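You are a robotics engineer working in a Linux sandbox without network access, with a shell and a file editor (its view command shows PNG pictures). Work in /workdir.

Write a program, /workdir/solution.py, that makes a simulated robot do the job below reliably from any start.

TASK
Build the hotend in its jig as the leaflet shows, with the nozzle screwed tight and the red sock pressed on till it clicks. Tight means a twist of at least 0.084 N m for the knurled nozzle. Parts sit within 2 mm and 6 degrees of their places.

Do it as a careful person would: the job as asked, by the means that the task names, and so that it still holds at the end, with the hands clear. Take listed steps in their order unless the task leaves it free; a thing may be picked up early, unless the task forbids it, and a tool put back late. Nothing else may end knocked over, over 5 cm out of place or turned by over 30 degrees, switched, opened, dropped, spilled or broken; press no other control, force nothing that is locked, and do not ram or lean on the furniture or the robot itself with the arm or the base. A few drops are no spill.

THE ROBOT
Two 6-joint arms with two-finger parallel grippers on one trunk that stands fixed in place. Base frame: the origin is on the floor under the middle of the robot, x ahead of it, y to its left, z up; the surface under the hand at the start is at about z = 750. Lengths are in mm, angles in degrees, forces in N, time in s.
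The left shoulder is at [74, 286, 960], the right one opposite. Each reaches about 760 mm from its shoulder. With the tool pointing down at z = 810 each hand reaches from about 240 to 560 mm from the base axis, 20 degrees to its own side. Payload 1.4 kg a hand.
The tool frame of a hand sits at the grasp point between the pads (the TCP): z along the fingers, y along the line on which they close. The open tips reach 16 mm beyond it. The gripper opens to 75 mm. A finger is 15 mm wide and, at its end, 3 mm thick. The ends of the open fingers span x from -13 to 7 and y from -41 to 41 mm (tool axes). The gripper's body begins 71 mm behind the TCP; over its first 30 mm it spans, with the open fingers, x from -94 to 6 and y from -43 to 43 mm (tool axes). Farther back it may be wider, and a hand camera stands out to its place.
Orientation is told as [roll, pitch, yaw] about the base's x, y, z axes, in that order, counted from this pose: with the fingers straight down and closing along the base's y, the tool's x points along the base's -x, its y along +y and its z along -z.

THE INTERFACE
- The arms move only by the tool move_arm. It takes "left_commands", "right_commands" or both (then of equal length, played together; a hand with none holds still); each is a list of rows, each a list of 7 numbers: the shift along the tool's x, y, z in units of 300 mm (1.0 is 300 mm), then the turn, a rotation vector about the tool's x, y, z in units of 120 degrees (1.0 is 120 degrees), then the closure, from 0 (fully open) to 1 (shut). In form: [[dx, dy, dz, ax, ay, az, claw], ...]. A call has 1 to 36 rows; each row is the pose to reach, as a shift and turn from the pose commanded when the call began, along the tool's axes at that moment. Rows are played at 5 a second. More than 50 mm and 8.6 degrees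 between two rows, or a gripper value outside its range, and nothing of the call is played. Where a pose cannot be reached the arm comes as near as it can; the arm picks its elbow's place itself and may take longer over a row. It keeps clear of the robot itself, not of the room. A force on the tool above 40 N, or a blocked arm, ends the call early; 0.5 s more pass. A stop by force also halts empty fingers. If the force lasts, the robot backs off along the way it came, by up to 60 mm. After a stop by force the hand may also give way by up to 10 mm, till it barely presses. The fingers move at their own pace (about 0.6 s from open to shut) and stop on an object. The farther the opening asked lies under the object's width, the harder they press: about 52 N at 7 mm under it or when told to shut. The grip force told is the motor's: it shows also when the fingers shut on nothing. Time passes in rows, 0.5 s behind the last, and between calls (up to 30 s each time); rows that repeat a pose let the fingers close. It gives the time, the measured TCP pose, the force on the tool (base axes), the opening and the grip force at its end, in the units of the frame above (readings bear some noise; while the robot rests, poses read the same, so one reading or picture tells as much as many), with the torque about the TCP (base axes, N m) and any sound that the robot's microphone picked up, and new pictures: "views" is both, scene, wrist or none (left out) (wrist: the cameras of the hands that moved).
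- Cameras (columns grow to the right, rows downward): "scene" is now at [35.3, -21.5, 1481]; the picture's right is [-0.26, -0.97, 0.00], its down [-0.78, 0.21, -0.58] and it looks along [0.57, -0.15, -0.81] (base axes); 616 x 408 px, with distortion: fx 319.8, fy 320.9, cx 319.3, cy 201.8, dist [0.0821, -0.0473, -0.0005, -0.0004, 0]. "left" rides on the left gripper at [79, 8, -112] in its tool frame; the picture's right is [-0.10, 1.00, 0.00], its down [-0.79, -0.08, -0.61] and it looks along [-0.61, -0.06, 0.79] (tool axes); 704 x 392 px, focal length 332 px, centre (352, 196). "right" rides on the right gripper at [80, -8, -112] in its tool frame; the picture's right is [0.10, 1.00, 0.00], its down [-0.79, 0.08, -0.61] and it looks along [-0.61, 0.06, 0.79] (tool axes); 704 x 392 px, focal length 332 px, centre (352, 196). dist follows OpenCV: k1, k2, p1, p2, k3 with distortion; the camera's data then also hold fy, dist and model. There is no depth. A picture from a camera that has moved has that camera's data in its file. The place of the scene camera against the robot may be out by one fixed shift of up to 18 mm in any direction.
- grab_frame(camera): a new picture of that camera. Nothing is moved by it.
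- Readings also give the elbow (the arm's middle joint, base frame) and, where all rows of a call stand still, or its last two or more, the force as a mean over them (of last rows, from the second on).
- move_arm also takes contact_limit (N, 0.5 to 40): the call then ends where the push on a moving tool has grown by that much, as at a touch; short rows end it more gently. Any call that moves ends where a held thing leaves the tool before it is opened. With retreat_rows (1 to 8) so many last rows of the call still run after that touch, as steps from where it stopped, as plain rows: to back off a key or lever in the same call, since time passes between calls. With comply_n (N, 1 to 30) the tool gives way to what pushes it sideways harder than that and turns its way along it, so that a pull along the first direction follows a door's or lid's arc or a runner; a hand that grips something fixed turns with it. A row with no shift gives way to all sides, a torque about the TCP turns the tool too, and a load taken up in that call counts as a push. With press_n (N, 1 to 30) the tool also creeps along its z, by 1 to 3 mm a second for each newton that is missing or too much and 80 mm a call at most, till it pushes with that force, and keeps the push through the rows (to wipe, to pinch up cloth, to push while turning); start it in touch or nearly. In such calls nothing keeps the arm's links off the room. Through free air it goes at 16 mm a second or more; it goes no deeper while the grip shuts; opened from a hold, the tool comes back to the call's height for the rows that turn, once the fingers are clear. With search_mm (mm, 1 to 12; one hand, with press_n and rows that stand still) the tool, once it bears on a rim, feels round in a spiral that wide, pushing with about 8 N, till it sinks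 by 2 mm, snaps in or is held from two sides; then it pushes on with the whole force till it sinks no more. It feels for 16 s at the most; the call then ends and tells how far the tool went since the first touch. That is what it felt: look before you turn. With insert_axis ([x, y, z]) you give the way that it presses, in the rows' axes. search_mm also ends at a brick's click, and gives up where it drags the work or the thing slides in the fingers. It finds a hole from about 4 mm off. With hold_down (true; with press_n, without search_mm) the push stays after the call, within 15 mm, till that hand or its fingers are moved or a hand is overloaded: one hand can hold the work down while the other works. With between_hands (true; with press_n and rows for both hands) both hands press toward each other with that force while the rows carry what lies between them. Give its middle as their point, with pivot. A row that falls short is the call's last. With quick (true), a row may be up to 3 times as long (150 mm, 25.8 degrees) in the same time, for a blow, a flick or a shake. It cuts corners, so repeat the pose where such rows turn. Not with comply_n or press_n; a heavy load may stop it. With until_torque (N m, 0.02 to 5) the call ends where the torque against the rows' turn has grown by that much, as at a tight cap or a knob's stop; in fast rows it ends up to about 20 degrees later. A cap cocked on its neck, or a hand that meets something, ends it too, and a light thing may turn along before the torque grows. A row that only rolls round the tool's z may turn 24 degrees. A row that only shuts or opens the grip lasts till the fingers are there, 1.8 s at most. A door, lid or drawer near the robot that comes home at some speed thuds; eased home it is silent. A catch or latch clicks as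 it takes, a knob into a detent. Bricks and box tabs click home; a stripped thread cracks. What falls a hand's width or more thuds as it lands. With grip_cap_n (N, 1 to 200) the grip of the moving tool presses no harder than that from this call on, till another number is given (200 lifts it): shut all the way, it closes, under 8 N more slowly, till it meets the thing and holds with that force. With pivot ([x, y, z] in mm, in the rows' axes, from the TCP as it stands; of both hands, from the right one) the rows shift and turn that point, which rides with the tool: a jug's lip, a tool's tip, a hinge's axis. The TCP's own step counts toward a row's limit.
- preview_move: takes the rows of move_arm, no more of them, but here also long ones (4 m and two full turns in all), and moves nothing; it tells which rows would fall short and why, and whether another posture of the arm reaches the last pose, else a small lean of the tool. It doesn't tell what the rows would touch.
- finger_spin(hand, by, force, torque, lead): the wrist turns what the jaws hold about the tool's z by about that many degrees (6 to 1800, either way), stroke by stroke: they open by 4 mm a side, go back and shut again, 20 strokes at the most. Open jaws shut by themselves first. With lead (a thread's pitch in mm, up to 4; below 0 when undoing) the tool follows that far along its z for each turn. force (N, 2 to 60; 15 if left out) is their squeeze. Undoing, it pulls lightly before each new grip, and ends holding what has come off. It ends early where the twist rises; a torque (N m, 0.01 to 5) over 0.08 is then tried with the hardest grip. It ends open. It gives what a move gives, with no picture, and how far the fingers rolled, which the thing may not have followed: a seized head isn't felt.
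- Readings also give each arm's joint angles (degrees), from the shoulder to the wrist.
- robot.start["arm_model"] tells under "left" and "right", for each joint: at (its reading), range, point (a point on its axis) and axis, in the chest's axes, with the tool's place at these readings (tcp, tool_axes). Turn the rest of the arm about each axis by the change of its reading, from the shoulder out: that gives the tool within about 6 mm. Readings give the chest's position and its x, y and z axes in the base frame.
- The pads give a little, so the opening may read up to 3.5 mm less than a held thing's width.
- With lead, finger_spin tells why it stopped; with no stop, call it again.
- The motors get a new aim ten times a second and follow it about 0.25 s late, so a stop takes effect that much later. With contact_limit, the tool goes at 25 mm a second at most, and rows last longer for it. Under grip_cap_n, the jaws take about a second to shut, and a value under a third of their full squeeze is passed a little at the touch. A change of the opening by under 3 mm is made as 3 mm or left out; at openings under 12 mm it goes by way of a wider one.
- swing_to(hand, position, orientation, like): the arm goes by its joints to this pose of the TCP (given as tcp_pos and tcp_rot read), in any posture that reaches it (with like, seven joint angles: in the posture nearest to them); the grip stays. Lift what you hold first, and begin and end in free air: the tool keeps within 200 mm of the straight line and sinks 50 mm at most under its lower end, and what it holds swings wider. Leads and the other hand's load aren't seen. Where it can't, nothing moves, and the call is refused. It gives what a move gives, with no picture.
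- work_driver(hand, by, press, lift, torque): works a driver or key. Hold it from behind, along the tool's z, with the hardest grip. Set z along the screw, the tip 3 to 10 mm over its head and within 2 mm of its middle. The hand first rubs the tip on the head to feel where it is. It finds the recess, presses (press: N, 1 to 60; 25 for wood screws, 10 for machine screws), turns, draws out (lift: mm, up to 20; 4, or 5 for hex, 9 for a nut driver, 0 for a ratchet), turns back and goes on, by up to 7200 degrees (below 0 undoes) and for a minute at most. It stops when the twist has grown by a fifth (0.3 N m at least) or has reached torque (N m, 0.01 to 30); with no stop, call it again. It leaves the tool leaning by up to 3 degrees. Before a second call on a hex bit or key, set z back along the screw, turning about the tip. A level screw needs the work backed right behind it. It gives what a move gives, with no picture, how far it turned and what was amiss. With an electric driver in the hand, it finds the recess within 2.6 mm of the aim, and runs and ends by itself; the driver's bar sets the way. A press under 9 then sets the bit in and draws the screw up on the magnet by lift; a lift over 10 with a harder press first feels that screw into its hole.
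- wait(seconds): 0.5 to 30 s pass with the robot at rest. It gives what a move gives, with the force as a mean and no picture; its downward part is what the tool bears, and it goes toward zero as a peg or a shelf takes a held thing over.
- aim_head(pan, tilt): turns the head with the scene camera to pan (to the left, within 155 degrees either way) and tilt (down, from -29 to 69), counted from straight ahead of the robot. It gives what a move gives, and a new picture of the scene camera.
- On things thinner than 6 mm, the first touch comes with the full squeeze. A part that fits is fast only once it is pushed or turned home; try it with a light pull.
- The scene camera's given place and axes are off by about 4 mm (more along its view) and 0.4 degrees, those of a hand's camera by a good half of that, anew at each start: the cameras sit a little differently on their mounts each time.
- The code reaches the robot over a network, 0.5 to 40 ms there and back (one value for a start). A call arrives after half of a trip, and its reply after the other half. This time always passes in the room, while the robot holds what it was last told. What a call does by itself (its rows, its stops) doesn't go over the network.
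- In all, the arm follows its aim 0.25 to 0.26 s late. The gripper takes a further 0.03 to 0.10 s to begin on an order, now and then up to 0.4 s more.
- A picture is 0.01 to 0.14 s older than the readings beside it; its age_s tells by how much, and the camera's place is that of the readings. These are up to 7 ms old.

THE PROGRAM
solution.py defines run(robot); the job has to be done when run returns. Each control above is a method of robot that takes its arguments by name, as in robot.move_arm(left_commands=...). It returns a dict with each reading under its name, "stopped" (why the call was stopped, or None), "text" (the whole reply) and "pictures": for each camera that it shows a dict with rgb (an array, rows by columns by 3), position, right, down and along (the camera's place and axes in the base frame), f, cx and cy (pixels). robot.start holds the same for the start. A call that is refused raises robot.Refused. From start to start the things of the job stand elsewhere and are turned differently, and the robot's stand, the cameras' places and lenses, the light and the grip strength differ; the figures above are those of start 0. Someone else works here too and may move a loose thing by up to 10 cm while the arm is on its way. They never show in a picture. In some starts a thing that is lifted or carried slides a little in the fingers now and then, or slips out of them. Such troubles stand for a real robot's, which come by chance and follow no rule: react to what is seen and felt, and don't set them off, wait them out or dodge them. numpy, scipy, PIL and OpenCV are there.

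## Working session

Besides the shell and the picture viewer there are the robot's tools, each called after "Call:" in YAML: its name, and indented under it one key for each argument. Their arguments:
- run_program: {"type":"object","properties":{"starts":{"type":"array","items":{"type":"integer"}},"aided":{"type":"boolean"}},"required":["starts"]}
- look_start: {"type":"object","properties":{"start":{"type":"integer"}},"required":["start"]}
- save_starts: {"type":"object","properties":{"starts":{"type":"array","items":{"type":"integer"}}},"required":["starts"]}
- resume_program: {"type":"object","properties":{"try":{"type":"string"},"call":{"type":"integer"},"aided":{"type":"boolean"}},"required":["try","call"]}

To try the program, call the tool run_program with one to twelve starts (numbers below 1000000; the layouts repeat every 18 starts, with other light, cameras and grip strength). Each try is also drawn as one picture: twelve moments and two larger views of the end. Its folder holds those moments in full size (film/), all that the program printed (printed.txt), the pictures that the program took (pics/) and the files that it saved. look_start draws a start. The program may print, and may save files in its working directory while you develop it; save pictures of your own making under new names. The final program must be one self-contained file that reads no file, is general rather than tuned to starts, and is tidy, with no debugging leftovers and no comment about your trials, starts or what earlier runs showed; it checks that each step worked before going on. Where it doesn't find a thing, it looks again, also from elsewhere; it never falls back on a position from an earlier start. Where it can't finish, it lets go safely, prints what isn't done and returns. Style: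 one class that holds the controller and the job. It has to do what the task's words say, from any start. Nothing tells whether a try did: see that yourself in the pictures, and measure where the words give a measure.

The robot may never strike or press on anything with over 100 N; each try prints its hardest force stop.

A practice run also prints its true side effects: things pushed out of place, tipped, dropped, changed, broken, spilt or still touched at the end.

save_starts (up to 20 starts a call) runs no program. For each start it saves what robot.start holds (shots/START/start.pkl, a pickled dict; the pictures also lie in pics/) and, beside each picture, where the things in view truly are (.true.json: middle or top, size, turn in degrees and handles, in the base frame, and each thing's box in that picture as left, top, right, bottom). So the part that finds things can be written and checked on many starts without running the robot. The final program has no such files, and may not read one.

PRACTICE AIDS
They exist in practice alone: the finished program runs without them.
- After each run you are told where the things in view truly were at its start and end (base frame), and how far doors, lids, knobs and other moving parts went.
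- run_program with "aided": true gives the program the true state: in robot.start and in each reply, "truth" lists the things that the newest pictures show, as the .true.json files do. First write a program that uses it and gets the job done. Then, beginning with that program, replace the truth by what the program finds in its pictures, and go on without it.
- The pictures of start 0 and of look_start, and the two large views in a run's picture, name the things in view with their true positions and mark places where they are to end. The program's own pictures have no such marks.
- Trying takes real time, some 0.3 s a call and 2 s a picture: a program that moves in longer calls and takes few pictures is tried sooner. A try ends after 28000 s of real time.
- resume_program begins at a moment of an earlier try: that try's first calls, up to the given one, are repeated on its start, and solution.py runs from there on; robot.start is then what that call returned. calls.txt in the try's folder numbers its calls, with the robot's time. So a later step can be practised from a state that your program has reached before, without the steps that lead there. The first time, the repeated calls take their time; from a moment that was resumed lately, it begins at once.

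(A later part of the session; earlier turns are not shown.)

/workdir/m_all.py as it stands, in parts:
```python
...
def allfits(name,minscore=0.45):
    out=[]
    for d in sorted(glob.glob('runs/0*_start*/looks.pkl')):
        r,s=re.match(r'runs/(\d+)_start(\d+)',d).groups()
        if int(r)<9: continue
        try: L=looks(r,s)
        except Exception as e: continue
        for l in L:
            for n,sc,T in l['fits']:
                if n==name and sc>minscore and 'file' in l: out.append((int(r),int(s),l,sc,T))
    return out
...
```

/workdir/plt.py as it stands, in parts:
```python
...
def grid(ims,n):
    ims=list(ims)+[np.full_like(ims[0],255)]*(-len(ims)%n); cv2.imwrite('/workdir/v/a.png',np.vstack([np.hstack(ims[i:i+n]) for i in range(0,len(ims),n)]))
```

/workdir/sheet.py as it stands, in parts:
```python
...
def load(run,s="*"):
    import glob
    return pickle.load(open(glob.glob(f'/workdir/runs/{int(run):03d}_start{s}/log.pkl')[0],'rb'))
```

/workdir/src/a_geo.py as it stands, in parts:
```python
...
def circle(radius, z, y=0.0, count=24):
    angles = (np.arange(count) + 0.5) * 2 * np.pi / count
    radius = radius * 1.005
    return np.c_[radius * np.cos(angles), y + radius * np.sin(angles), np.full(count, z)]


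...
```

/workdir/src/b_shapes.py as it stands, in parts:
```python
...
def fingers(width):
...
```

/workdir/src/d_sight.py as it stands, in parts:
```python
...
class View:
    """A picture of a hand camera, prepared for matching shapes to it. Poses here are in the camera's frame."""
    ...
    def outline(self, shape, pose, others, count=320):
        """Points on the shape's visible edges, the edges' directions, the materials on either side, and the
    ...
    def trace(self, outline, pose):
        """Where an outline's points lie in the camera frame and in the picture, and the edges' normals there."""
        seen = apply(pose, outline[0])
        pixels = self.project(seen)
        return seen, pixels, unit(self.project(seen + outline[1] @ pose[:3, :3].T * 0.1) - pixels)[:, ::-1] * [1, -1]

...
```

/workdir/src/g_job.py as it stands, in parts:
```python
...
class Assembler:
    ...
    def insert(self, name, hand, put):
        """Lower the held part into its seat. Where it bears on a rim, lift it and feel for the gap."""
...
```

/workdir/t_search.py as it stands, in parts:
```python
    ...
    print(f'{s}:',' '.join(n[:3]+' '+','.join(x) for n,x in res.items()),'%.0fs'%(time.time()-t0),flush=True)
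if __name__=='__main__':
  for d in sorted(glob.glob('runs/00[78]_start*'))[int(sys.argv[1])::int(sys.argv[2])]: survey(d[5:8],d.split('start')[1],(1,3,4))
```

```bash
        poses = ways_round(name, place) @ inverse(self.belief.values[name])
        return poses[np.einsum('kij,ij->k', poses[:, :3, :3], near[:3, :3]).argmax()]

    def at_knurl(self, yaw, pitch):
        knurl = apply(self.belief.pose('nozzle'), PARTS['nozzle'].grips[0][2])
        return hand_pose(knurl - Z * 0.1 * pitch, yaw, pitch) @ frame([1, 0, -13.5])

    def stroke(self):
        """The hand, its lean and the yaws of the best clockwise stroke round the nozzle."""
        terrain, yaws, choices = self.terrain('nozzle', 'core', 'ring'), np.arange(200, -201, -6), []
        for hand in SIDES:
            for pitch in range(0, -41, -5):
                poses = np.array([self.at_knurl(yaw, pitch) for yaw in yaws])
                costs = self.costs(terrain, hand, poses, np.full(len(yaws), 22.0))
                for count in range(8, 31, 2):
                    worst = sliding_window_view(costs, count).max(1)
                    choices.append((worst.min() + 60 / count - pitch / 8, hand, pitch, yaws[worst.argmin():][:count]))
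        cost, *best = min(choices, key=lambda choice: choice[0])
        if not cost < 25:
            raise Trouble('the nozzle is out of reach')
        return best

    # ---- The steps of the job ----

    def pick(self, name):
        """Take up a loose part, with a grasp that gets it on its way to its seat."""
        self.inspect(name)
        self.take_anew = False
        hand, self.grasp, take, _, _ = self.plan(name)
        hold = inverse(self.belief.pose(name)) @ take
        self.travel(hand, self.raised(hand, take, 55), self.grasp.width + self.grasp.gap)
        for height, tolerance in ((18, 1.0), (0, 0.8)):
            view = self.look()
            self.track(view, 'tray')
            if self.missing(view, name):
                raise Trouble(f'the {name} is not where it was')
            self.settle(hand, shifted(self.belief.pose(name) @ hold, Z * height), tolerance)
        self.grip(hand, 0, grip_cap_n=PARTS[name].squeeze)
        if not -4 < self.width(hand) - self.grasp.width < 2.5:
            raise Trouble(f'the fingers did not close on the {name} as meant')
        reached = inverse(self.belief.pose(name) @ hold) @ self.belief.pose(hand)
        value = inverse(hold @ frame(reached[:3, 3] * [1, 0, 1], turn(Y, np.degrees(rotvec(reached[:3, :3])[1]))))
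        self.belief.put(name, value, about(PINCH - value[:3, 3], spread(1.2, 0.3, 1.2, 1, 3, 1)), hand)
        self.lift(hand, 30)
        self.take_anew = self.missing(self.look(), name)

    def deliver(self, name):
        """Bring the held part to its seat or, where it has to be taken anew for that, to the free bench."""
        hand, _, _, put, stage = self.plan(name)
        part = PARTS[name]
        if stage is None:
            self.insert(name, hand, put)
            self.release(name, frame(part.seat + Z * part.proud), spread(0.4, 0.4, 2, 1, 1, 1), part.support)
            self.confirm(name, part.proud)
            return
        self.travel(hand, self.tool_for(name, shifted(stage, Z * 35), put))
        self.track(self.look(), name)
        self.settle(hand, self.tool_for(name, shifted(stage, Z * 4), put), 1.5)
        self.line(hand, self.tool_for(name, shifted(stage, -Z * 2), put), 2)
        self.release(name, stage, rest_spread(name, stage, 2, 5), None)
        if self.take_anew and self.seated():
            self.confirm(last := self.seated()[-1], 0 if self.tight else PARTS[last].proud)

    def insert(self, name, hand, put):
        """Lower the held part into its seat. Where it bears on a rim, lift it and feel for the gap."""
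        part = PARTS[name]

        def at(height, ahead=0.0, aside=0.0):
            pose = self.tool_for(name, shifted(self.seat_of(name), Z * height), put)
            outward = unit((pose - self.stands[hand])[:3, 3] * [1, 1, 0])
            return shifted(pose, outward * ahead + np.cross(Z, outward) * aside)

        def look_again(slip):
            self.belief.loosen(name, self.unrest(name)[0] * slip ** 2)
            view = self.look()
            self.check_jig(view, part.support)
            return not self.missing(view, name)

        self.travel(hand, at(part.entry + 30))
        if not look_again(4):
            self.take_anew = True
            raise Trouble(f'the {name} has shifted in the fingers')
        self.settle(hand, at(part.entry + 5), 1.0)
        look_again(1)
        self.settle(hand, at(part.entry + 3), 0.8)
        level, misses = part.entry, 0
        while misses < 15:
            low = max(level - 6, part.short - 4)
            if misses:
                path = [at(level + 2), at(level + 2.5, 0.7), at(level + 1, 0.7), at(level - 1, 0.7), at(level - 3, 0.7)]
                path += [at(level - 4, 0.7 - 0.25 * k, 1.6 * np.sin(k * np.pi / 3)) for k in range(1, 10)] + [at(low)]
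            else:
                path = [at(height) for height in np.linspace(self.height(name), low, 5)[1:]]
            self.follow(hand, path)
            if misses % 3 == 1 or self.height(name) < part.short + 1.2:
                look_again(2)
            if self.height(name) < part.short + (1.2 if misses < 3 else 2.8):
                return
            misses = 0 if self.height(name) < level - 2.2 else misses + 1
            level = level if misses else self.height(name)
        self.take_anew = True
        raise Trouble(f'the {name} does not go in')

    def release(self, name, pose, covariance, parent):
        self.relax(self.hand)
        self.belief.put(name, pose, covariance, parent)
        self.grip(self.hand, self.grasp.width + min(self.grasp.gap, 10))
        self.lift(self.hand, 25)

    def screw(self):
        """Turn the nozzle by its knurl, stroke by stroke, till it is down and two strokes running end on the twist."""
        hand, pitch, yaws = self.stroke()
        yaw, turned, firm = yaws[len(yaws) // 2], 0, 0
        self.travel(hand, shifted(self.at_knurl(yaw, pitch), Z * 30), 22)
        for height in (12, 0):
            self.check_jig(self.look(), 'core', 'nozzle')
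            self.settle(hand, shifted(self.at_knurl(yaw, pitch), Z * height), 1.0, 2)
        while firm < 2:
            if turned > 4000:
                raise Trouble('the nozzle does not get tight')
            self.follow(hand, [self.at_knurl(back, pitch) for back in yaws[yaws >= yaw - 3][::-1]])
            self.belief.loosen('nozzle', spread(0, 0, 0.3, 0, 0, 0))
            self.check_jig(self.look(), 'core', 'nozzle')
            self.settle(hand, self.at_knurl(yaws[0], pitch), 1.0, 2)
            self.grip(hand, 0, grip_cap_n=48)
            if self.width(hand) < 9:
                raise Trouble('the fingers missed the knurl')
            self.follow(hand, [self.at_knurl(each, pitch) for each in yaws[1:]], push=4,
                        until_torque=0.15 if turned < 2800 else 0.11)
            stopped, heading = self.reply['stopped'], -self.belief.pose(hand)[:2, 0]
            yaw = yaws[0] - np.clip((yaws[0] + 30 - np.degrees(np.arctan2(*heading[::-1]))) % 360 - 30, 0, np.ptp(yaws))
            turned += max(yaws[0] - yaw, 60)
            sunk = np.clip(self.height('nozzle'), 0, (yaws[0] - yaw) / 360 * THREAD_PITCH)
            self.belief.values['nozzle'] = shifted(self.belief.values['nozzle'], -Z * sunk)
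            firm = firm + 1 if stopped and self.height('nozzle') < 1.5 else 0
            self.relax(hand)
            self.grip(hand, 22)
        self.tight = True
        self.lift(hand, 25)

    def press(self):
        """Press the sock on with the fingertips, harder and harder till it clicks."""
        top = Z * SHAPES['sock'].corners[:, 2].max()
        grasps = [Grasp(hand_pose(top, 0, pitch) @ frame([-5 if pitch else 1, 0, -16]), 12, 0, -pitch / 8)
                  for pitch in range(0, -41, -5)]
        costs, poses = self.options(self.terrain('sock', 'nozzle'), 'sock', grasps, self.belief.pose('sock'))
        side, k = np.unravel_index((costs + [grasp.cost for grasp in grasps]).argmin(), costs.shape)
        if not costs[side, k] < 25:
            raise Trouble('the sock is out of reach')
        hand, hold = list(SIDES)[side], inverse(self.belief.pose('sock')) @ poses[side, k]
        self.travel(hand, shifted(poses[side, k], Z * 25), 12)
        self.check_jig(self.look(), 'sock')
        self.settle(hand, shifted(self.belief.pose('sock') @ hold, Z * 3), 0.8)
        aim = self.aims_along(hand, [self.belief.pose('sock') @ hold])[0]
        newton = give(hand, aim, apply(links(hand, aim)[0], [-grasps[k].pose[0, 3], 0, 16]), -Z)
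        for force in range(4, 45, 4):
            self.play(hand, [aim + newton * (force - less) for less in (3, 2, 1, 0, 0)])
            self.clicked = bool(self.reply.get('heard'))
            if self.clicked:
                break
        self.play(hand, [aim + newton * less for less in np.linspace(force, 0, 8)])
        self.lift(hand, 25)
        if not self.clicked:
            raise Trouble('the sock does not click')

    def back_off(self):
        """Take the pressure off after a step that went wrong, and get the hand clear."""
        self.relax(self.hand)
        if not self.held():
            self.grip(self.hand, self.width(self.hand) + 10)
        if self.belief.pose(self.hand)[2, 3] < FLIGHT + 20:
            self.lift(self.hand, 45)

    def undone(self):
        """What is left of the job, in its order."""
        steps = [name for name in PARTS if name not in self.seated()]
        if not self.tight:
            steps.insert(len(steps) - ('sock' in steps), 'screw')
        return steps + ([] if self.clicked else ['press'])

    def advance(self):
        """Do the next thing that the job calls for."""
        step = self.held() or self.undone()[0]
        lost = [name for name in (*FLOORS, step) if self.trust.get(name, 1) < FAIR]
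        if lost:
            self.find(lost[0])
        elif step in PARTS:
            (self.deliver if self.held() else self.pick)(step)
        else:
            (self.screw if step == 'screw' else self.press)()

    def attempt(self, action, *arguments):
        """Carry out an action, and tell whether it went through."""
        try:
            action(*arguments)
        except (Trouble, self.robot.Refused) as trouble:
            print(f'Setback: {trouble}')
            return False
        return True

    def build(self):
        for hand in SIDES:
            self.attempt(self.park, hand)
            self.attempt(self.calibrate, hand)
        effort = 0
        while self.undone() and effort < 100:
            effort += 1
            if not self.attempt(self.advance):
                effort += 4
                self.attempt(self.back_off)
        if self.held():
            self.take_anew = True
            self.attempt(self.deliver, self.held())
        for hand in SIDES:
            self.attempt(self.park, hand)
        names = {'screw': 'screwing the nozzle tight', 'press': 'pressing the sock on'}
        left = [names.get(step, f'fitting the {step}') for step in self.undone()]
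        print('Not done: ' + ', '.join(left) if left else 'The hotend is built.')


def run(robot):
    Assembler(robot).build()
E
python3 - <<'E'
p='/workdir/src/f_plan.py'; s=open(p).read()
s=s.replace('''class Terrain:''','''def ways_round(name, pose):
    """The poses in which a part looks the same as in this one."""
    ways = PARTS[name].ways
    return np.array([pose @ upright(0 * Z, yaw) for yaw in np.arange(ways) * 360 / ways])


def stages_of(name, terrain):
    """Poses on the free bench before the tray in which a part can be put down, each with a price for its risk."""
    spots = lattice(np.arange(260, np.clip(terrain.tray[0] - 105, 300, 370), 30), np.arange(-200, 201, 40), [BENCH])
    rings = circle(1, 0)[None] * np.array([0, 15, 30, 45])[:, None, None]
    blocked = np.array([terrain.above(spot + rings, 3).min() < -1 for spot in spots])
    spots = [spots[(np.linalg.norm(spots[:, :2] - [330, y], axis=1) + 1000 * blocked).argmin()] for y in (-50, 50)]
    return [(shifted(pose, spot), 3 if k else 0) for spot in spots
            for k, rest in enumerate(LOOKS[name].rests[:3]) for pose in resting(name, rest, 20)]


class Terrain:''')
open(p,'w').write(s)
E
cat > devjob.py <<'E'
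"dev subclass: logging, truth"
import sys; sys.path.insert(0,'/workdir/src')
from g_job import *
import g_job,pickle,copy,time,traceback
np.set_printoptions(precision=1,suppress=True,linewidth=200)
NAMES={'hotend jig':'jig','hotend tray':'tray','finned cooler':'cooler','fan shroud':'shroud','small fan':'fan','insulator ring':'ring','heater core':'core','knurled nozzle':'nozzle','silicone sock':'sock'}
def d6(v): return np.r_[v[:3],np.degrees(v[3:])]
class Spy:
    def __init__(s,robot,job):
        s.r,s.job,s.n=robot,job,0; s.start=robot.start; s.Refused=robot.Refused
    def __getattr__(s,name):
        def call(**kw):
            s.n+=1; r=getattr(s.r,name)(**kw); s.job.called(name,kw,r); return r
        return call
class Stop(BaseException): pass
class Dev(Assembler):
    until=None
    def __init__(s,robot):
        s.out=open('log.txt','w'); s.looks_log=[]; s.truth={}; s.t0=time.time(); s.pending=None; s.setbacks=0
        s.take(robot.start); Assembler.__init__(s,Spy(robot,s)); g_job.print=s.printed
    def printed(s,text): s.say('PRINT',text)
    def say(s,*a): print(*a,file=s.out,flush=True)
    def take(s,r):
        for t in r.get('truth',[]):
            if t['name'] in NAMES: s.truth[NAMES[t['name']]]=t
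    def called(s,name,kw,r):
        s.take(r); s.lastr=r
        hand=kw.get('hand') or ('left' if 'left_commands' in kw else 'right' if 'right_commands' in kw else None)
        if hand and 'time' in r: s.pending=(name,hand,{k:v for k,v in kw.items() if k not in('hand','views','position','orientation','like') and 'commands' not in k})
    def note(s,r):
        Assembler.note(s,r)
        if s.pending:
            name,h,kw=s.pending; s.pending=None; T=s.belief.pose(h)
            extra=[l for l in r['text'].split('\n') if l.strip() and not l.startswith(('time','left_','right_','chest','head pan')) and 'joints allow' not in l]
            s.say(f"#{s.robot.n} t={r['time']:.0f} {name[:5]} {h[0]} {T[:3,3]} ypr={Rotation.from_matrix(T[:3,:3]@DOWN).as_euler('ZYX',degrees=True).round()} F={np.round(r.get(h+'_mean force',r[h+'_force'])).astype(int)} tz={r[h+'_torque'][2]} w={r[h+'_width']} g={r[h+'_finger_force']:.0f}",kw or '',r['stopped'] or '',*extra)
    def look(s):
        v=Assembler.look(s); hand=s.hand; v.n=s.robot.n; p={k:x for k,x in s.lastr['pictures'][hand].items() if k!='rgb'}
        s.looks_log.append(dict(n=v.n,hand=hand,pic=p,white=s.white[hand],width=s.width(hand),belief=copy.deepcopy(s.belief),trust=dict(s.trust),truth=dict(s.truth),seen=[NAMES.get(t['name']) for t in s.lastr.get('truth',[])],fits=[]))
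        return v
    def vs(s,name):
        t=s.truth.get(name); T=s.belief.pose(name)
        if not t: return f'at {s.centre(name)}'
        c=apply(T,Z*SHAPES[name].corners[:,2].max()/2)
        return f"vs truth {c-t['centre']} yaw {np.degrees(np.arctan2(T[1,0],T[0,0])):.0f}/{t['yaw']:.0f} tilt {np.degrees(np.arccos(min(1,T[2,2]))):.0f}/{t['tilt']}"
    def track(s,view,name):
        before=s.belief.pose(name); sc=Assembler.track(s,view,name); T=s.belief.pose(name)
        if sc is not None:
            s.looks_log[-1]['fits'].append((name,sc,s.belief.relative(name,view.camera)[0]))
            s.say(f'   #{view.n} {name} {sc:.2f} moved {d6(offset(T,before))}',s.vs(name))
        return sc
    def seek(s,view,name,to_beat):
        t=time.process_time(); r=Assembler.seek(s,view,name,to_beat)
        if r: s.say(f'   #{view.n} SEEK {name} {s.trust[name]:.2f} beat {to_beat:.2f} {time.process_time()-t:.0f}s',s.vs(name)); s.looks_log[-1]['fits'].append((name,s.trust[name],s.belief.relative(name,view.camera)[0]))
        return r
    def face_label(s,view):
        seen=s.belief.relative('fan',view.camera)[0]; s.say(f'   #{view.n} HUB {hub_contrast(view,seen):.2f} side {unit(inverse(seen)[:3,3])[1]:.2f}'); Assembler.face_label(s,view)
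    def plan(s,name):
        t=time.process_time(); r=Assembler.plan(s,name); e=lambda T:Rotation.from_matrix(T[:3,:3]@DOWN).as_euler('ZYX',degrees=True).round()
        s.say('PLAN',name,r[0],np.array(s.total),f'w{r[1].width}+{r[1].gap}',e(r[2]),e(r[3]),'' if r[4] is None else f'STAGE {r[4][:3,3]}',f'{time.process_time()-t:.0f}s'); return r
    def stroke(s):
        r=Assembler.stroke(s); s.say('STROKE',r[0],r[1],r[2][0],r[2][-1]); return r
    def follow(s,hand,poses,*a,**k):
        Assembler.follow(s,hand,poses,*a,**k); n=s.held()
        if n and sys._getframe(1).f_code.co_name=='insert': s.err(n)
    def confirm(s,name,proud):
        try: Assembler.confirm(s,name,proud)
        finally:
            t,j=s.truth.get(name),s.truth.get('jig')
            if t and j: s.say('SEATED',name,s.belief.parents[name],'est',(inverse(s.seat_of(name))@s.belief.pose(name))[:3,3],'true',turn(Z,-j['yaw'])@(np.array(t['centre'])-[*j['centre'][:2],0]),t['foot_top_z'][0],'tilt',t['tilt'],'yaw',(t['yaw']-j['yaw']+180)%360-180)
    def advance(s):
        step=s.held() or s.undone()[0]; s.checkpoint(str(s.robot.n)); s.say('STEP',step,'held' if s.held() else '',f'#{s.robot.n}')
        if s.until and s.until(s): raise Stop
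        Assembler.advance(s)
    def attempt(s,*a):
        ok=Assembler.attempt(s,*a); s.setbacks+=not ok
        if s.setbacks>s.max_setbacks: raise Stop
        return ok
    max_setbacks=6
    def save(s):
        pickle.dump(s.looks_log,open('looks.pkl','wb')); print('calls',s.robot.n,'real %.0f cpu %.0f'%(time.time()-s.t0,time.process_time()),'setbacks',s.setbacks,'left',s.undone())
    def guard(s,f):
        try: f()
        except Stop: pass
        except Exception: s.say(traceback.format_exc()); print(traceback.format_exc()[-400:])
        s.save()
    def err(s,name):
        seat=s.seat_of(name); T=inverse(seat)@s.belief.pose(name); R=seat[:3,:3]; st=360/PARTS[name].ways; e=np.r_[R@T[:3,3],np.degrees(R@T[:3,2])[:2],(np.degrees(np.arctan2(T[1,0],T[0,0]))+st/2)%st-st/2]; s.say('      ERR',name,e); return e
    def checkpoint(s,tag,**kw):
        pickle.dump(({k:v for k,v in s.__dict__.items() if k not in('robot','out','looks_log','lastr','until')},s.robot.n,kw),open(f'cp_{tag}.pkl','wb'))
    @classmethod
    def restore(c,robot,path):
        s=c.__new__(c); d,n,s.kw=pickle.load(open(path,'rb')); s.__dict__.update(d); s.robot=Spy(robot,s); s.robot.n=n; s.out=open('log.txt','w'); s.looks_log=[]; s.t0=time.time(); s.take(robot.start); s.setbacks=0; g_job.print=s.printed; return s
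    def carry_on(s):
        while s.undone():
            if not s.attempt(s.advance): s.attempt(s.back_off)
        for h in SIDES: s.park(h)
E
cat > solution.py <<'E'
import sys; sys.path.insert(0,'/workdir')
from devjob import *
def run(robot):
    j=Dev(robot)
    def main():
        for h in SIDES: j.park(h); j.calibrate(h)
        for n in ('tray','jig'):
            if j.trust[n]<FAIR: j.find(n)
        for n in ('cooler','shroud','fan','core','nozzle','sock'):
            j.say('STEP',n)
            if j.trust[n]<FAIR: j.attempt(j.find,n)
            if n in('cooler','fan','core','nozzle'):
                if j.attempt(j.inspect,n): j.attempt(j.plan,n)
    j.guard(main)
E
python3 -c "
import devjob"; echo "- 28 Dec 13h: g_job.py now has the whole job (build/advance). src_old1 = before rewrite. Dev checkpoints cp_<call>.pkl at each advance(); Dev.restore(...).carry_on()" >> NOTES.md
```

```text
(no output)
```

Call:
run_program:
  starts: [3,17]
  aided: true

```text
start 3: the program ran to its end; ended at 602 s after 94 calls; force stops 0; side effects: none; picture: runs/028_start3/film.png
truly, at the start (base frame, mm): hotend jig middle [486.0, -222.0, 772.0], turned 26.0 degrees; finned cooler middle [479.0, -120.0, 779.0], turned -90.0 degrees; fan shroud middle [479.0, -57.0, 767.0], turned -90.0 degrees; small fan middle [479.0, 0.0, 769.0], turned -90.0 degrees; insulator ring middle [463.0, 50.0, 759.0], turned -90.0 degrees; heater core middle [507.0, 73.0, 762.0], turned 146.0 degrees; knurled nozzle middle [439.0, 156.0, 761.0], turned -75.0 degrees; silicone sock middle [482.0, 145.0, 765.0], turned 100.0 degrees; rough bracket middle [470.0, 470.0, 771.0], turned -90.0 degrees; reflow hot plate start button middle [502.0, 525.0,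 778.0], slid to -0.0 (shut 0.0, open 3.0); pasted board middle [475.0, 350.0, 756.0], turned -86.0 degrees; battery cell middle [470.0, 275.0, 759.0], turned 0.0 degrees; battery cell middle [460.0, 240.0, 759.0], turned 0.0 degrees; cell charger test button middle [580.0, 390.0, 775.0], slid to -0.0 (shut 0.0, open 3.0); hotend tray middle [479.0, 5.0, 763.0], turned -90.0 degrees; leaflet middle [626.0, -265.0, 919.0], turned -90.0 degrees
truly, at the end (base frame, mm): hotend jig middle [486.0, -222.0, 772.0], turned 26.0 degrees; finned cooler middle [479.0, -120.0, 779.0], turned -90.0 degrees; fan shroud middle [479.0, -57.0, 767.0], turned -90.0 degrees; small fan middle [479.0, 0.0, 769.0], turned -90.0 degrees; insulator ring middle [463.0, 50.0, 759.0], turned -90.0 degrees; heater core middle [507.0, 73.0, 762.0], turned 146.0 degrees; knurled nozzle middle [439.0, 156.0, 761.0], turned -75.0 degrees; silicone sock middle [482.0, 145.0, 765.0], turned 100.0 degrees; battery cell middle [460.0, 240.0, 759.0], turned 0.0 degrees; test fan middle [569.0, 190.0, 792.0], turned to 0.0 degrees (shut 0.0, open 360.0); hotend tray middle [479.0, 5.0, 763.0], turned -90.0 degrees; battery cell middle [470.0, 275.0, 759.0], turned 0.0 degrees; pasted board middle [475.0, 350.0, 756.0], turned -86.0 degrees; bench power supply power switch middle [653.0, 240.0, 778.0], turned to -7.0 degrees (shut -7.0, open 7.0); cell charger test button middle [580.0, 390.0, 775.0], slid to -0.0 (shut 0.0, open 3.0); insert press knob middle [666.0, -20.0, 980.0], slid to -0.0 (shut 0.0, open 75.0)
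truly, parts that move: reflow hot plate start button slides from 0 (shut) to 3 (open) mm: -0 at the start, -0 to -0 on the way, -0 at the end; cell charger test button slides from 0 (shut) to 3 (open) mm: -0 at the start, -0 to -0 on the way, -0 at the end; insert press knob slides from 0 (shut) to 75 (open) mm: -0 at the start, -0 to -0 on the way, -0 at the end; test fan turns from 0 (shut) to 360 (open) degrees: 0 at the start, 0 to 0 on the way, 0 at the end; fume extractor power switch turns from -7 (shut) to 7 (open) degrees: -7 at the start, -7 to -7 on the way, -7 at the end; heat insert press power switch turns from -7 (shut) to 7 (open) degrees: -7 at the start, -7 to -7 on the way, -7 at the end; bench power supply output button slides from 0 (shut) to 3 (open) mm: -0 at the start, -0 to -0 on the way, -0 at the end; bench power supply volts dial turns from 0 (shut) to 180 (open) degrees: 0 at the start, 0 to 0 on the way, 0 at the end
calls 94 real 1684 cpu 590 setbacks 2 left ['cooler', 'shroud', 'fan', 'ring', 'core', 'nozzle', 'screw', 'sock', 'press']

start 17: the program ran to its end; ended at 341 s after 64 calls; force stops 0; side effects: none; picture: runs/028_start17/film.png
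truly, at the start (base frame, mm): hotend jig middle [501.0, -92.0, 772.0], turned -177.0 degrees; finned cooler middle [579.0, -53.0, 767.0], turned 71.0 degrees; fan shroud middle [529.0, 93.0, 767.0], turned -90.0 degrees; small fan middle [529.0, 150.0, 769.0], turned -90.0 degrees; insulator ring middle [513.0, 200.0, 759.0], turned -90.0 degrees; heater core middle [561.0, 224.0, 762.0], turned 176.0 degrees; knurled nozzle middle [511.0, 263.0, 776.0], turned -90.0 degrees; silicone sock middle [545.0, 291.0, 765.0], turned -90.0 degrees; battery cell middle [520.0, 425.0, 759.0], turned 0.0 degrees; battery cell middle [510.0, 390.0, 759.0], turned 0.0 degrees; pasted board middle [525.0, 500.0, 756.0], turned -86.0 degrees; rough bracket middle [520.0, 620.0, 771.0], turned -90.0 degrees; hotend tray middle [529.0, 155.0, 763.0], turned -90.0 degrees; leaflet middle [676.0, -115.0, 919.0], turned -90.0 degrees; cell charger test button middle [630.0, 540.0, 775.0], slid to -0.0 (shut 0.0, open 3.0)
truly, at the end (base frame, mm): hotend jig middle [501.0, -92.0, 772.0], turned -177.0 degrees; finned cooler middle [579.0, -53.0, 767.0], turned 71.0 degrees; fan shroud middle [529.0, 93.0, 767.0], turned -90.0 degrees; small fan middle [529.0, 150.0, 769.0], turned -90.0 degrees; insulator ring middle [513.0, 200.0, 759.0], turned -90.0 degrees; heater core middle [561.0, 224.0, 762.0], turned 176.0 degrees; knurled nozzle middle [511.0, 263.0, 776.0], turned -90.0 degrees; silicone sock middle [545.0, 291.0, 765.0], turned -90.0 degrees; hotend tray middle [529.0, 155.0, 763.0], turned -90.0 degrees; test fan middle [619.0, 340.0, 792.0], turned to 0.0 degrees (shut 0.0, open 360.0); battery cell middle [510.0, 390.0, 759.0], turned 0.0 degrees; battery cell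 middle [520.0, 425.0, 759.0], turned 0.0 degrees; insert press knob middle [716.0, 130.0, 980.0], slid to -0.0 (shut 0.0, open 75.0); pasted board middle [525.0, 500.0, 756.0], turned -86.0 degrees; red lead middle [383.0, -620.0, 752.0]; cell charger test button middle [630.0, 540.0, 775.0], slid to -0.0 (shut 0.0, open 3.0)
truly, parts that move: cell charger test button slides from 0 (shut) to 3 (open) mm: -0 at the start, -0 to -0 on the way, -0 at the end; test fan turns from 0 (shut) to 360 (open) degrees: 0 at the start, 0 to 0 on the way, 0 at the end; insert press knob slides from 0 (shut) to 75 (open) mm: -0 at the start, -0 to -0 on the way, -0 at the end; bench power supply output button slides from 0 (shut) to 3 (open) mm: -0 at the start, -0 to -0 on the way, -0 at the end; fume extractor power switch turns from -7 (shut) to 7 (open) degrees: -7 at the start, -7 to -7 on the way, -7 at the end; reflow hot plate start button slides from 0 (shut) to 3 (open) mm: -0 at the start, -0 to -0 on the way, -0 at the end; bench power supply volts dial turns from 0 (shut) to 180 (open) degrees: 0 at the start, 0 to 0 on the way, 0 at the end; bench power supply power switch turns from -7 (shut) to 7 (open) degrees: -7 at the start, -7 to -7 on the way, -7 at the end
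calls 64 real 1053 cpu 313 setbacks 2 left ['cooler', 'shroud', 'fan', 'ring', 'core', 'nozzle', 'screw', 'sock', 'press']
```

```bash
cd /workdir; grep -v "^#" runs/028_start3/log.txt | grep -v "moved" | cut -c1-150; echo; grep -v "^#" runs/028_start17/log.txt | grep -v moved | cut -c1-150
```

```text
   #17 SEEK tray 0.91 beat 0.00 8s vs truth [-13.1  39.2   0. ] yaw -92/-90 tilt 0/0
   #17 SEEK shroud 1.02 beat 0.00 8s vs truth [-9.8 22.4  0.2] yaw -88/-90 tilt 5/0
   #17 SEEK fan 0.98 beat 0.00 5s vs truth [-8.5 23.6 -0.2] yaw 91/-90 tilt 4/1
   #20 SEEK cooler 0.76 beat 0.00 7s vs truth [  2.  -55.3 -15.2] yaw 106/-90 tilt 101/0
   #26 SEEK cooler 0.77 beat 0.00 7s vs truth [ 40.5 -46.6 -12. ] yaw -146/-90 tilt 101/0
   #29 SEEK cooler 0.85 beat 0.00 6s vs truth [ 39.8 -41.1 -11.9] yaw -159/-90 tilt 102/0
   #32 SEEK jig 0.82 beat 0.00 3s vs truth [ 7.6 23.8  0.5] yaw 30/26 tilt 0/0
   #32 SEEK fan 0.77 beat 0.00 4s vs truth [ -22.  -194.6  -13.9] yaw -154/-90 tilt 89/1
   #32 SEEK ring 0.76 beat 0.00 2s vs truth [ 67.5 -84.1  -4.2] yaw 1/-90 tilt 1/0
STEP cooler
   #35 SEEK ring 0.78 beat 0.00 2s vs truth [  66.  -157.5    0.1] yaw 93/-90 tilt 81/0
   #39 SEEK tray 0.76 beat 0.00 5s vs truth [18.7 33.9 -0. ] yaw -91/-90 tilt 0/0
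   #39 SEEK jig 0.75 beat 0.00 3s vs truth [12.9 20.   0.5] yaw 30/26 tilt 0/0
   #39 SEEK core 0.83 beat 0.00 3s vs truth [  27.5 -290.2   -1.5] yaw -63/146 tilt 91/2
   #39 SEEK fan 0.83 beat 0.77 4s vs truth [ 13.  -79.3  -0.2] yaw -179/-90 tilt 1/1
   #39 SEEK ring 0.89 beat 0.00 2s vs truth [ 52.5 -67.2  -0.1] yaw -0/-90 tilt 2/0
PRINT Setback: the cooler is not where it seemed to be
STEP shroud
   #43 SEEK tray 0.80 beat 0.00 5s vs truth [-6.2 67.6 -0. ] yaw -89/-90 tilt 0/0
   #43 SEEK sock 0.80 beat 0.00 2s vs truth [  -1.4 -287.7   -2. ] yaw -84/100 tilt 89/0
   #43 SEEK cooler 0.76 beat 0.00 6s vs truth [  8.5  22.4 -15.5] yaw 92/-90 tilt 96/0
   #43 SEEK fan 0.88 beat 0.00 4s vs truth [53.8 57.8 -3.9] yaw 89/-90 tilt 1/1
STEP fan
   #46 SEEK ring 0.76 beat 0.00 2s vs truth [29.5 12.  -0. ] yaw -1/-90 tilt 9/0
   #46 SEEK nozzle 0.96 beat 0.00 3s vs truth [26.1 54.5 -1.4] yaw -81/-75 tilt 84/93
   #46 SEEK fan 0.78 beat 0.53 4s vs truth [53.8 -8.9 -6.3] yaw 87/-90 tilt 9/1
   #46 HUB 0.11 side 0.67
   #50 SEEK fan 0.90 beat 0.24 2s vs truth [ 5.  87.5 -4.5] yaw -101/-90 tilt 3/1
   #50 HUB 0.06 side 0.02
   #54 SEEK fan 0.94 beat 0.35 3s vs truth [ 35.   21.6 -13.3] yaw -179/-90 tilt 89/1
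   #54 HUB 0.73 side 0.83
   #58 SEEK shroud 0.77 beat 0.00 8s vs truth [ 30.4 -15.5  -2.8] yaw -89/-90 tilt 3/0
   #58 SEEK cooler 0.82 beat 0.00 6s vs truth [ 32.6 -19.7  -4.9] yaw 88/-90 tilt 1/0
   #58 HUB -0.00 side -0.64
   #63 SEEK shroud 0.77 beat 0.00 8s vs truth [10.1 -5.7 -3.5] yaw 93/-90 tilt 179/0
   #63 SEEK sock 0.91 beat 0.00 3s vs truth [ -8.3 -11.5  -4.1] yaw 1/100 tilt 3/0
   #63 SEEK core 0.94 beat 0.83 3s vs truth [-0.1 -1.5 -4.7] yaw 1/146 tilt 2/2
   #63 SEEK ring 1.04 beat 0.00 2s vs truth [-2.1 -3.7 -5.4] yaw -2/-90 tilt 3/0
   #63 SEEK nozzle 0.95 beat 0.00 3s vs truth [-10.2 -10.4  -3.5] yaw 116/-75 tilt 94/93
   #63 SEEK fan 0.76 beat 0.46 3s vs truth [ 56.7  21.5 -14. ] yaw 8/-90 tilt 92/1
   #63 HUB -0.04 side 0.59
   #67 SEEK shroud 1.07 beat 0.79 7s vs truth [ 5.9  2.6 -3. ] yaw -87/-90 tilt 1/0
   #67 SEEK fan 0.82 beat 0.43 3s vs truth [  18.2 -148.3  -13.9] yaw 15/-90 tilt 92/1
   #67 HUB -0.08 side 0.30
   #72 SEEK ring 0.83 beat 0.00 1s vs truth [  75.5 -104.4   -4.1] yaw 1/-90 tilt 3/0
   #72 SEEK fan 0.89 beat 0.23 3s vs truth [   8.1 -182.1   11.8] yaw -150/-90 tilt 2/1
   #72 HUB 0.06 side -0.06
PRINT Setback: the fan is not where it seemed to be
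STEP core
   #77 SEEK ring 0.75 beat 0.00 2s vs truth [39.4  7.  -3.6] yaw 1/-90 tilt 5/0
   #77 SEEK nozzle 0.97 beat 0.00 2s vs truth [48.7 42.2 -4.6] yaw -130/-75 tilt 87/93
   #77 SEEK core 0.81 beat 0.23 2s vs truth [40.5 20.4 -2.8] yaw -17/146 tilt 24/2
   #82 SEEK shroud 0.77 beat 0.00 6s vs truth [14.  -0.5 -3.4] yaw -91/-90 tilt 2/0
   #82 SEEK fan 1.08 beat 0.00 4s vs truth [ 5.7  1.  -4.4] yaw 91/-90 tilt 3/1
   #82 SEEK core 1.01 beat 0.06 3s vs truth [-0.   4.3 -3.9] yaw 1/146 tilt 1/2
   #86 SEEK cooler 0.90 beat 0.00 6s vs truth [10.7  5.7 -4.2] yaw 93/-90 tilt 1/0
   #86 SEEK ring 1.03 beat 0.00 2s vs truth [-1.6  7.7 -0.4] yaw -6/-90 tilt 2/0
PLAN core right [6.9 3.1 0.3 0. ] w20+12 [ 10. -30.  -0.] [  3. -28.   2.]  0s
STEP nozzle
   #90 SEEK tray 0.95 beat 0.00 5s vs truth [ 4.3 10.6 -0.1] yaw -87/-90 tilt 0/0
   #90 SEEK nozzle 1.05 beat 0.09 3s vs truth [-1.6  6.5 -0.8] yaw -44/-75 tilt 88/93
PLAN nozzle right [19.4 13.   2.2  0. ] w12.6+6 [-60.  27.  13.] [-25. -58.   1.]  5s
STEP sock

   #17 SEEK tray 0.87 beat 0.00 10s vs truth [-12.1 -12.   -0. ] yaw -85/-90 tilt 0/0
   #17 SEEK jig 0.96 beat 0.00 3s vs truth [11.6 -8.6  0.5] yaw -174/-177 tilt 0/0
   #17 SEEK core 0.82 beat 0.00 3s vs truth [ -69.4 -298.4   -1.9] yaw 93/176 tilt 87/2
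   #17 SEEK fan 0.86 beat 0.00 4s vs truth [ -34.7 -223.7   11.6] yaw 6/-90 tilt 1/1
   #17 SEEK ring 0.95 beat 0.00 2s vs truth [ -32.9 -273.5   15.5] yaw 93/-90 tilt 93/0
   #20 SEEK cooler 0.79 beat 0.00 7s vs truth [-97.9 -66.3  22.2] yaw 105/71 tilt 3/98
STEP cooler
PRINT Setback: the cooler is not where it seemed to be
STEP shroud
   #35 SEEK sock 0.85 beat 0.00 2s vs truth [ -9.6 -38.1  -0.2] yaw 1/-90 tilt 4/0
   #35 SEEK cooler 0.84 beat 0.00 6s vs truth [10.8  1.5 -1.2] yaw 63/71 tilt 95/98
   #35 SEEK fan 0.89 beat 0.00 4s vs truth [ 61.5 -78.2 -14.1] yaw 8/-90 tilt 92/1
   #35 SEEK ring 0.85 beat 0.00 2s vs truth [ -0.2 -18.9   0.1] yaw -5/-90 tilt 4/0
   #40 SEEK shroud 0.99 beat 0.00 7s vs truth [ 6.3 -2.8  0. ] yaw -88/-90 tilt 2/0
   #40 SEEK sock 1.10 beat 0.00 2s vs truth [-4.8 -3.2 -0.2] yaw -1/-90 tilt 2/0
   #40 SEEK fan 0.93 beat 0.00 4s vs truth [ 1.8 -0.8 -0.6] yaw 96/-90 tilt 4/1
   #40 SEEK nozzle 1.07 beat 0.00 3s vs truth [-1.3 -2.7  1.1] yaw 0/-90 tilt 6/0
STEP fan
   #44 SEEK cooler 0.75 beat 0.00 6s vs truth [-64.  -51.1  15.5] yaw 93/71 tilt 100/98
   #44 HUB 0.99 side 0.39
   #48 SEEK cooler 0.98 beat 0.75 5s vs truth [12.9 -0.5 -0.3] yaw 79/71 tilt 98/98
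   #48 HUB 0.79 side -0.55
PLAN fan left [3.6 0.3 0.2 0. ] w30+12 [  2. -29.   2.] [  2. -24.  -0.]  0s
STEP core
PRINT Setback: the core is not where it seemed to be
STEP nozzle
   #61 SEEK core 0.92 beat 0.00 3s vs truth [ 4.9  0.1 -0.4] yaw 1/176 tilt 1/2
PLAN nozzle left [4.2 0.7 0.5 0. ] w12.6+12 [ -8. -41.   0.] [  6. -35.  -0.]  0s
STEP sock
```

```bash
cd /workdir && export OPENBLAS_NUM_THREADS=1; cat > dv.py <<'E'
"dev helpers"
import sys; sys.path.insert(0,'/workdir/src')
from g_job import *
import pickle,time,glob,copy
np.set_printoptions(precision=2,suppress=True,linewidth=200)
def d6(v): return np.r_[v[:3],np.degrees(v[3:])]
def looks(run,s):
    d=glob.glob(f'/workdir/runs/{int(run):03d}_start{s}')[0]; L=pickle.load(open(d+'/looks.pkl','rb'))
    F=sorted([f for f in glob.glob(d+'/pics/*.png') if '/000_' not in f and 'scene' not in f],key=lambda f:int(f.split('/')[-1].split('_')[0]))
    for l,f in zip(L[::-1],F[::-1]): l['file']=f
    for l in L:
        if 'belief' in l and not hasattr(l['belief'],'flex'): l['belief'].flex=dict.fromkeys(SIDES,np.zeros(6))
    return L
def byn(run,s): return {l['n']:l for l in looks(run,s)}
def view(l):
    v=View({**l['pic'],'rgb':cv2.imread(l['file'])[:,:,::-1]},l['white']); v.hand=l['hand']; v.camera=(v.hand,'camera'); v.fingers=fingers(l['width']); return v
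COL=dict(tray=(255,255,0),jig=(0,255,255),cooler=(255,0,255),shroud=(0,255,0),fan=(0,128,255),ring=(0,0,255),core=(255,128,0),nozzle=(255,255,255),sock=(0,255,255))
def show(l,z=1,fits=None,crop=None,gamma=.8):
    v=view(l); im=cv2.resize((255*(v.rgb[:,:,::-1]/255.)**gamma).astype(np.uint8),None,fx=z,fy=z,interpolation=cv2.INTER_CUBIC); T=[]
    for name,sc,P in {f[0]:f for f in (l['fits'] if fits is None else fits)}.values():
        U=(v.trace(v.outline(SHAPES[name],P,[],400),P)[1]+.5)*z
        for u in U: cv2.circle(im,(int(u[0]),int(u[1])),0,COL[name])
        if len(U): T.append((f'{name[:3]}{sc:.2f}',U.mean(0),COL[name]))
    im=np.ascontiguousarray(im[::-1,::-1])
    for t,u,c in T: cv2.putText(im,t,(int(im.shape[1]-u[0])+8,int(im.shape[0]-u[1]-12)),0,.4,c,1)
    if crop: im=np.ascontiguousarray(im[int(crop[1]*z):int(crop[3]*z),int(crop[0]*z):int(crop[2]*z)])
    cv2.putText(im,str(l['n']),(3,14),0,0.5,(0,255,255),1); return im
def grid(ims,w=2):
    h,ww=max(i.shape[0] for i in ims),max(i.shape[1] for i in ims); ims=[np.pad(i,((0,h-i.shape[0]),(0,ww-i.shape[1]),(0,0))) for i in ims]; ims+=[0*ims[0]]*(-len(ims)%w)
    cv2.imwrite('/workdir/v/a.png',np.vstack([np.hstack(ims[i:i+w]) for i in range(0,len(ims),w)]))
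if __name__=='__main__':
    L=byn(sys.argv[1],sys.argv[2]); N=[int(a) for a in sys.argv[3:] if a.isdigit()]
    if '-z' in sys.argv: grid([show(L[n],2,crop=(232,110,472,330)) for n in N],3)
    else: grid([show(L[n]) for n in N])
E
python3 dv.py 28 3 17 20 23 26 32 39; grep "^   #" runs/028_start3/log.txt | head -24 | cut -c1-140
```

```text
   #17 SEEK tray 0.91 beat 0.00 8s vs truth [-13.1  39.2   0. ] yaw -92/-90 tilt 0/0
   #17 SEEK shroud 1.02 beat 0.00 8s vs truth [-9.8 22.4  0.2] yaw -88/-90 tilt 5/0
   #17 SEEK fan 0.98 beat 0.00 5s vs truth [-8.5 23.6 -0.2] yaw 91/-90 tilt 4/1
   #20 tray 0.91 moved [-7.1 -1.9 -0.  -0.  -0.   2.8] vs truth [-20.5  36.1   0. ] yaw -89/-90 tilt 0/0
   #20 SEEK cooler 0.76 beat 0.00 7s vs truth [  2.  -55.3 -15.2] yaw 106/-90 tilt 101/0
   #23 tray 0.99 moved [ 5.6 -5.3 -0.  -0.   0.   0.4] vs truth [-14.9  30.9  -0. ] yaw -89/-90 tilt 0/0
   #23 shroud 1.11 moved [ 0.2 -0.   0.6  0.3 -0.  -0.2] vs truth [-12.7  19.8   1.4] yaw -86/-90 tilt 5/0
   #23 fan 1.08 moved [0.1 0.2 0.1 0.4 0.  0. ] vs truth [-13.3  21.8   0.1] yaw 94/-90 tilt 4/1
   #26 cooler 0.55 moved [0. 0. 0. 0. 0. 0.] vs truth [  2.4 -55.9 -15.2] yaw 106/-90 tilt 101/0
   #26 SEEK cooler 0.77 beat 0.00 7s vs truth [ 40.5 -46.6 -12. ] yaw -146/-90 tilt 101/0
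   #29 cooler 0.69 moved [0. 0. 0. 0. 0. 0.] vs truth [ 40.5 -46.6 -12. ] yaw -146/-90 tilt 101/0
   #29 SEEK cooler 0.85 beat 0.00 6s vs truth [ 39.8 -41.1 -11.9] yaw -159/-90 tilt 102/0
   #32 tray 0.54 moved [0. 0. 0. 0. 0. 0.] vs truth [-16.2  29.4  -0. ] yaw -89/-90 tilt 0/0
   #32 SEEK jig 0.82 beat 0.00 3s vs truth [ 7.6 23.8  0.5] yaw 30/26 tilt 0/0
   #32 shroud 0.32 moved [0. 0. 0. 0. 0. 0.] vs truth [-12.5  19.8   1.4] yaw -86/-90 tilt 5/0
   #32 cooler 0.85 moved [-11.6 -22.1   1.5  -0.4   3.8   5.9] vs truth [ 26.6 -61.3 -11.9] yaw -157/-90 tilt 106/0
   #32 fan 0.44 moved [0. 0. 0. 0. 0. 0.] vs truth [-12.4  20.9   0.1] yaw 93/-90 tilt 4/1
   #32 SEEK fan 0.77 beat 0.00 4s vs truth [ -22.  -194.6  -13.9] yaw -154/-90 tilt 89/1
   #32 SEEK ring 0.76 beat 0.00 2s vs truth [ 67.5 -84.1  -4.2] yaw 1/-90 tilt 1/0
   #35 jig 0.59 moved [0. 0. 0. 0. 0. 0.] vs truth [ 9.  23.3  0.5] yaw 29/26 tilt 0/0
   #35 ring 0.25 moved [0. 0. 0. 0. 0. 0.] vs truth [ 67.5 -84.1  -4.2] yaw 1/-90 tilt 1/0
   #35 SEEK ring 0.78 beat 0.00 2s vs truth [  66.  -157.5    0.1] yaw 93/-90 tilt 81/0
   #35 cooler 0.57 moved [0. 0. 0. 0. 0. 0.] vs truth [ 26.7 -61.5 -11.9] yaw -157/-90 tilt 106/0
   #39 tray 0.56 moved [0. 0. 0. 0. 0. 0.] vs truth [-15.3  28.4  -0. ] yaw -89/-90 tilt 0/0
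```

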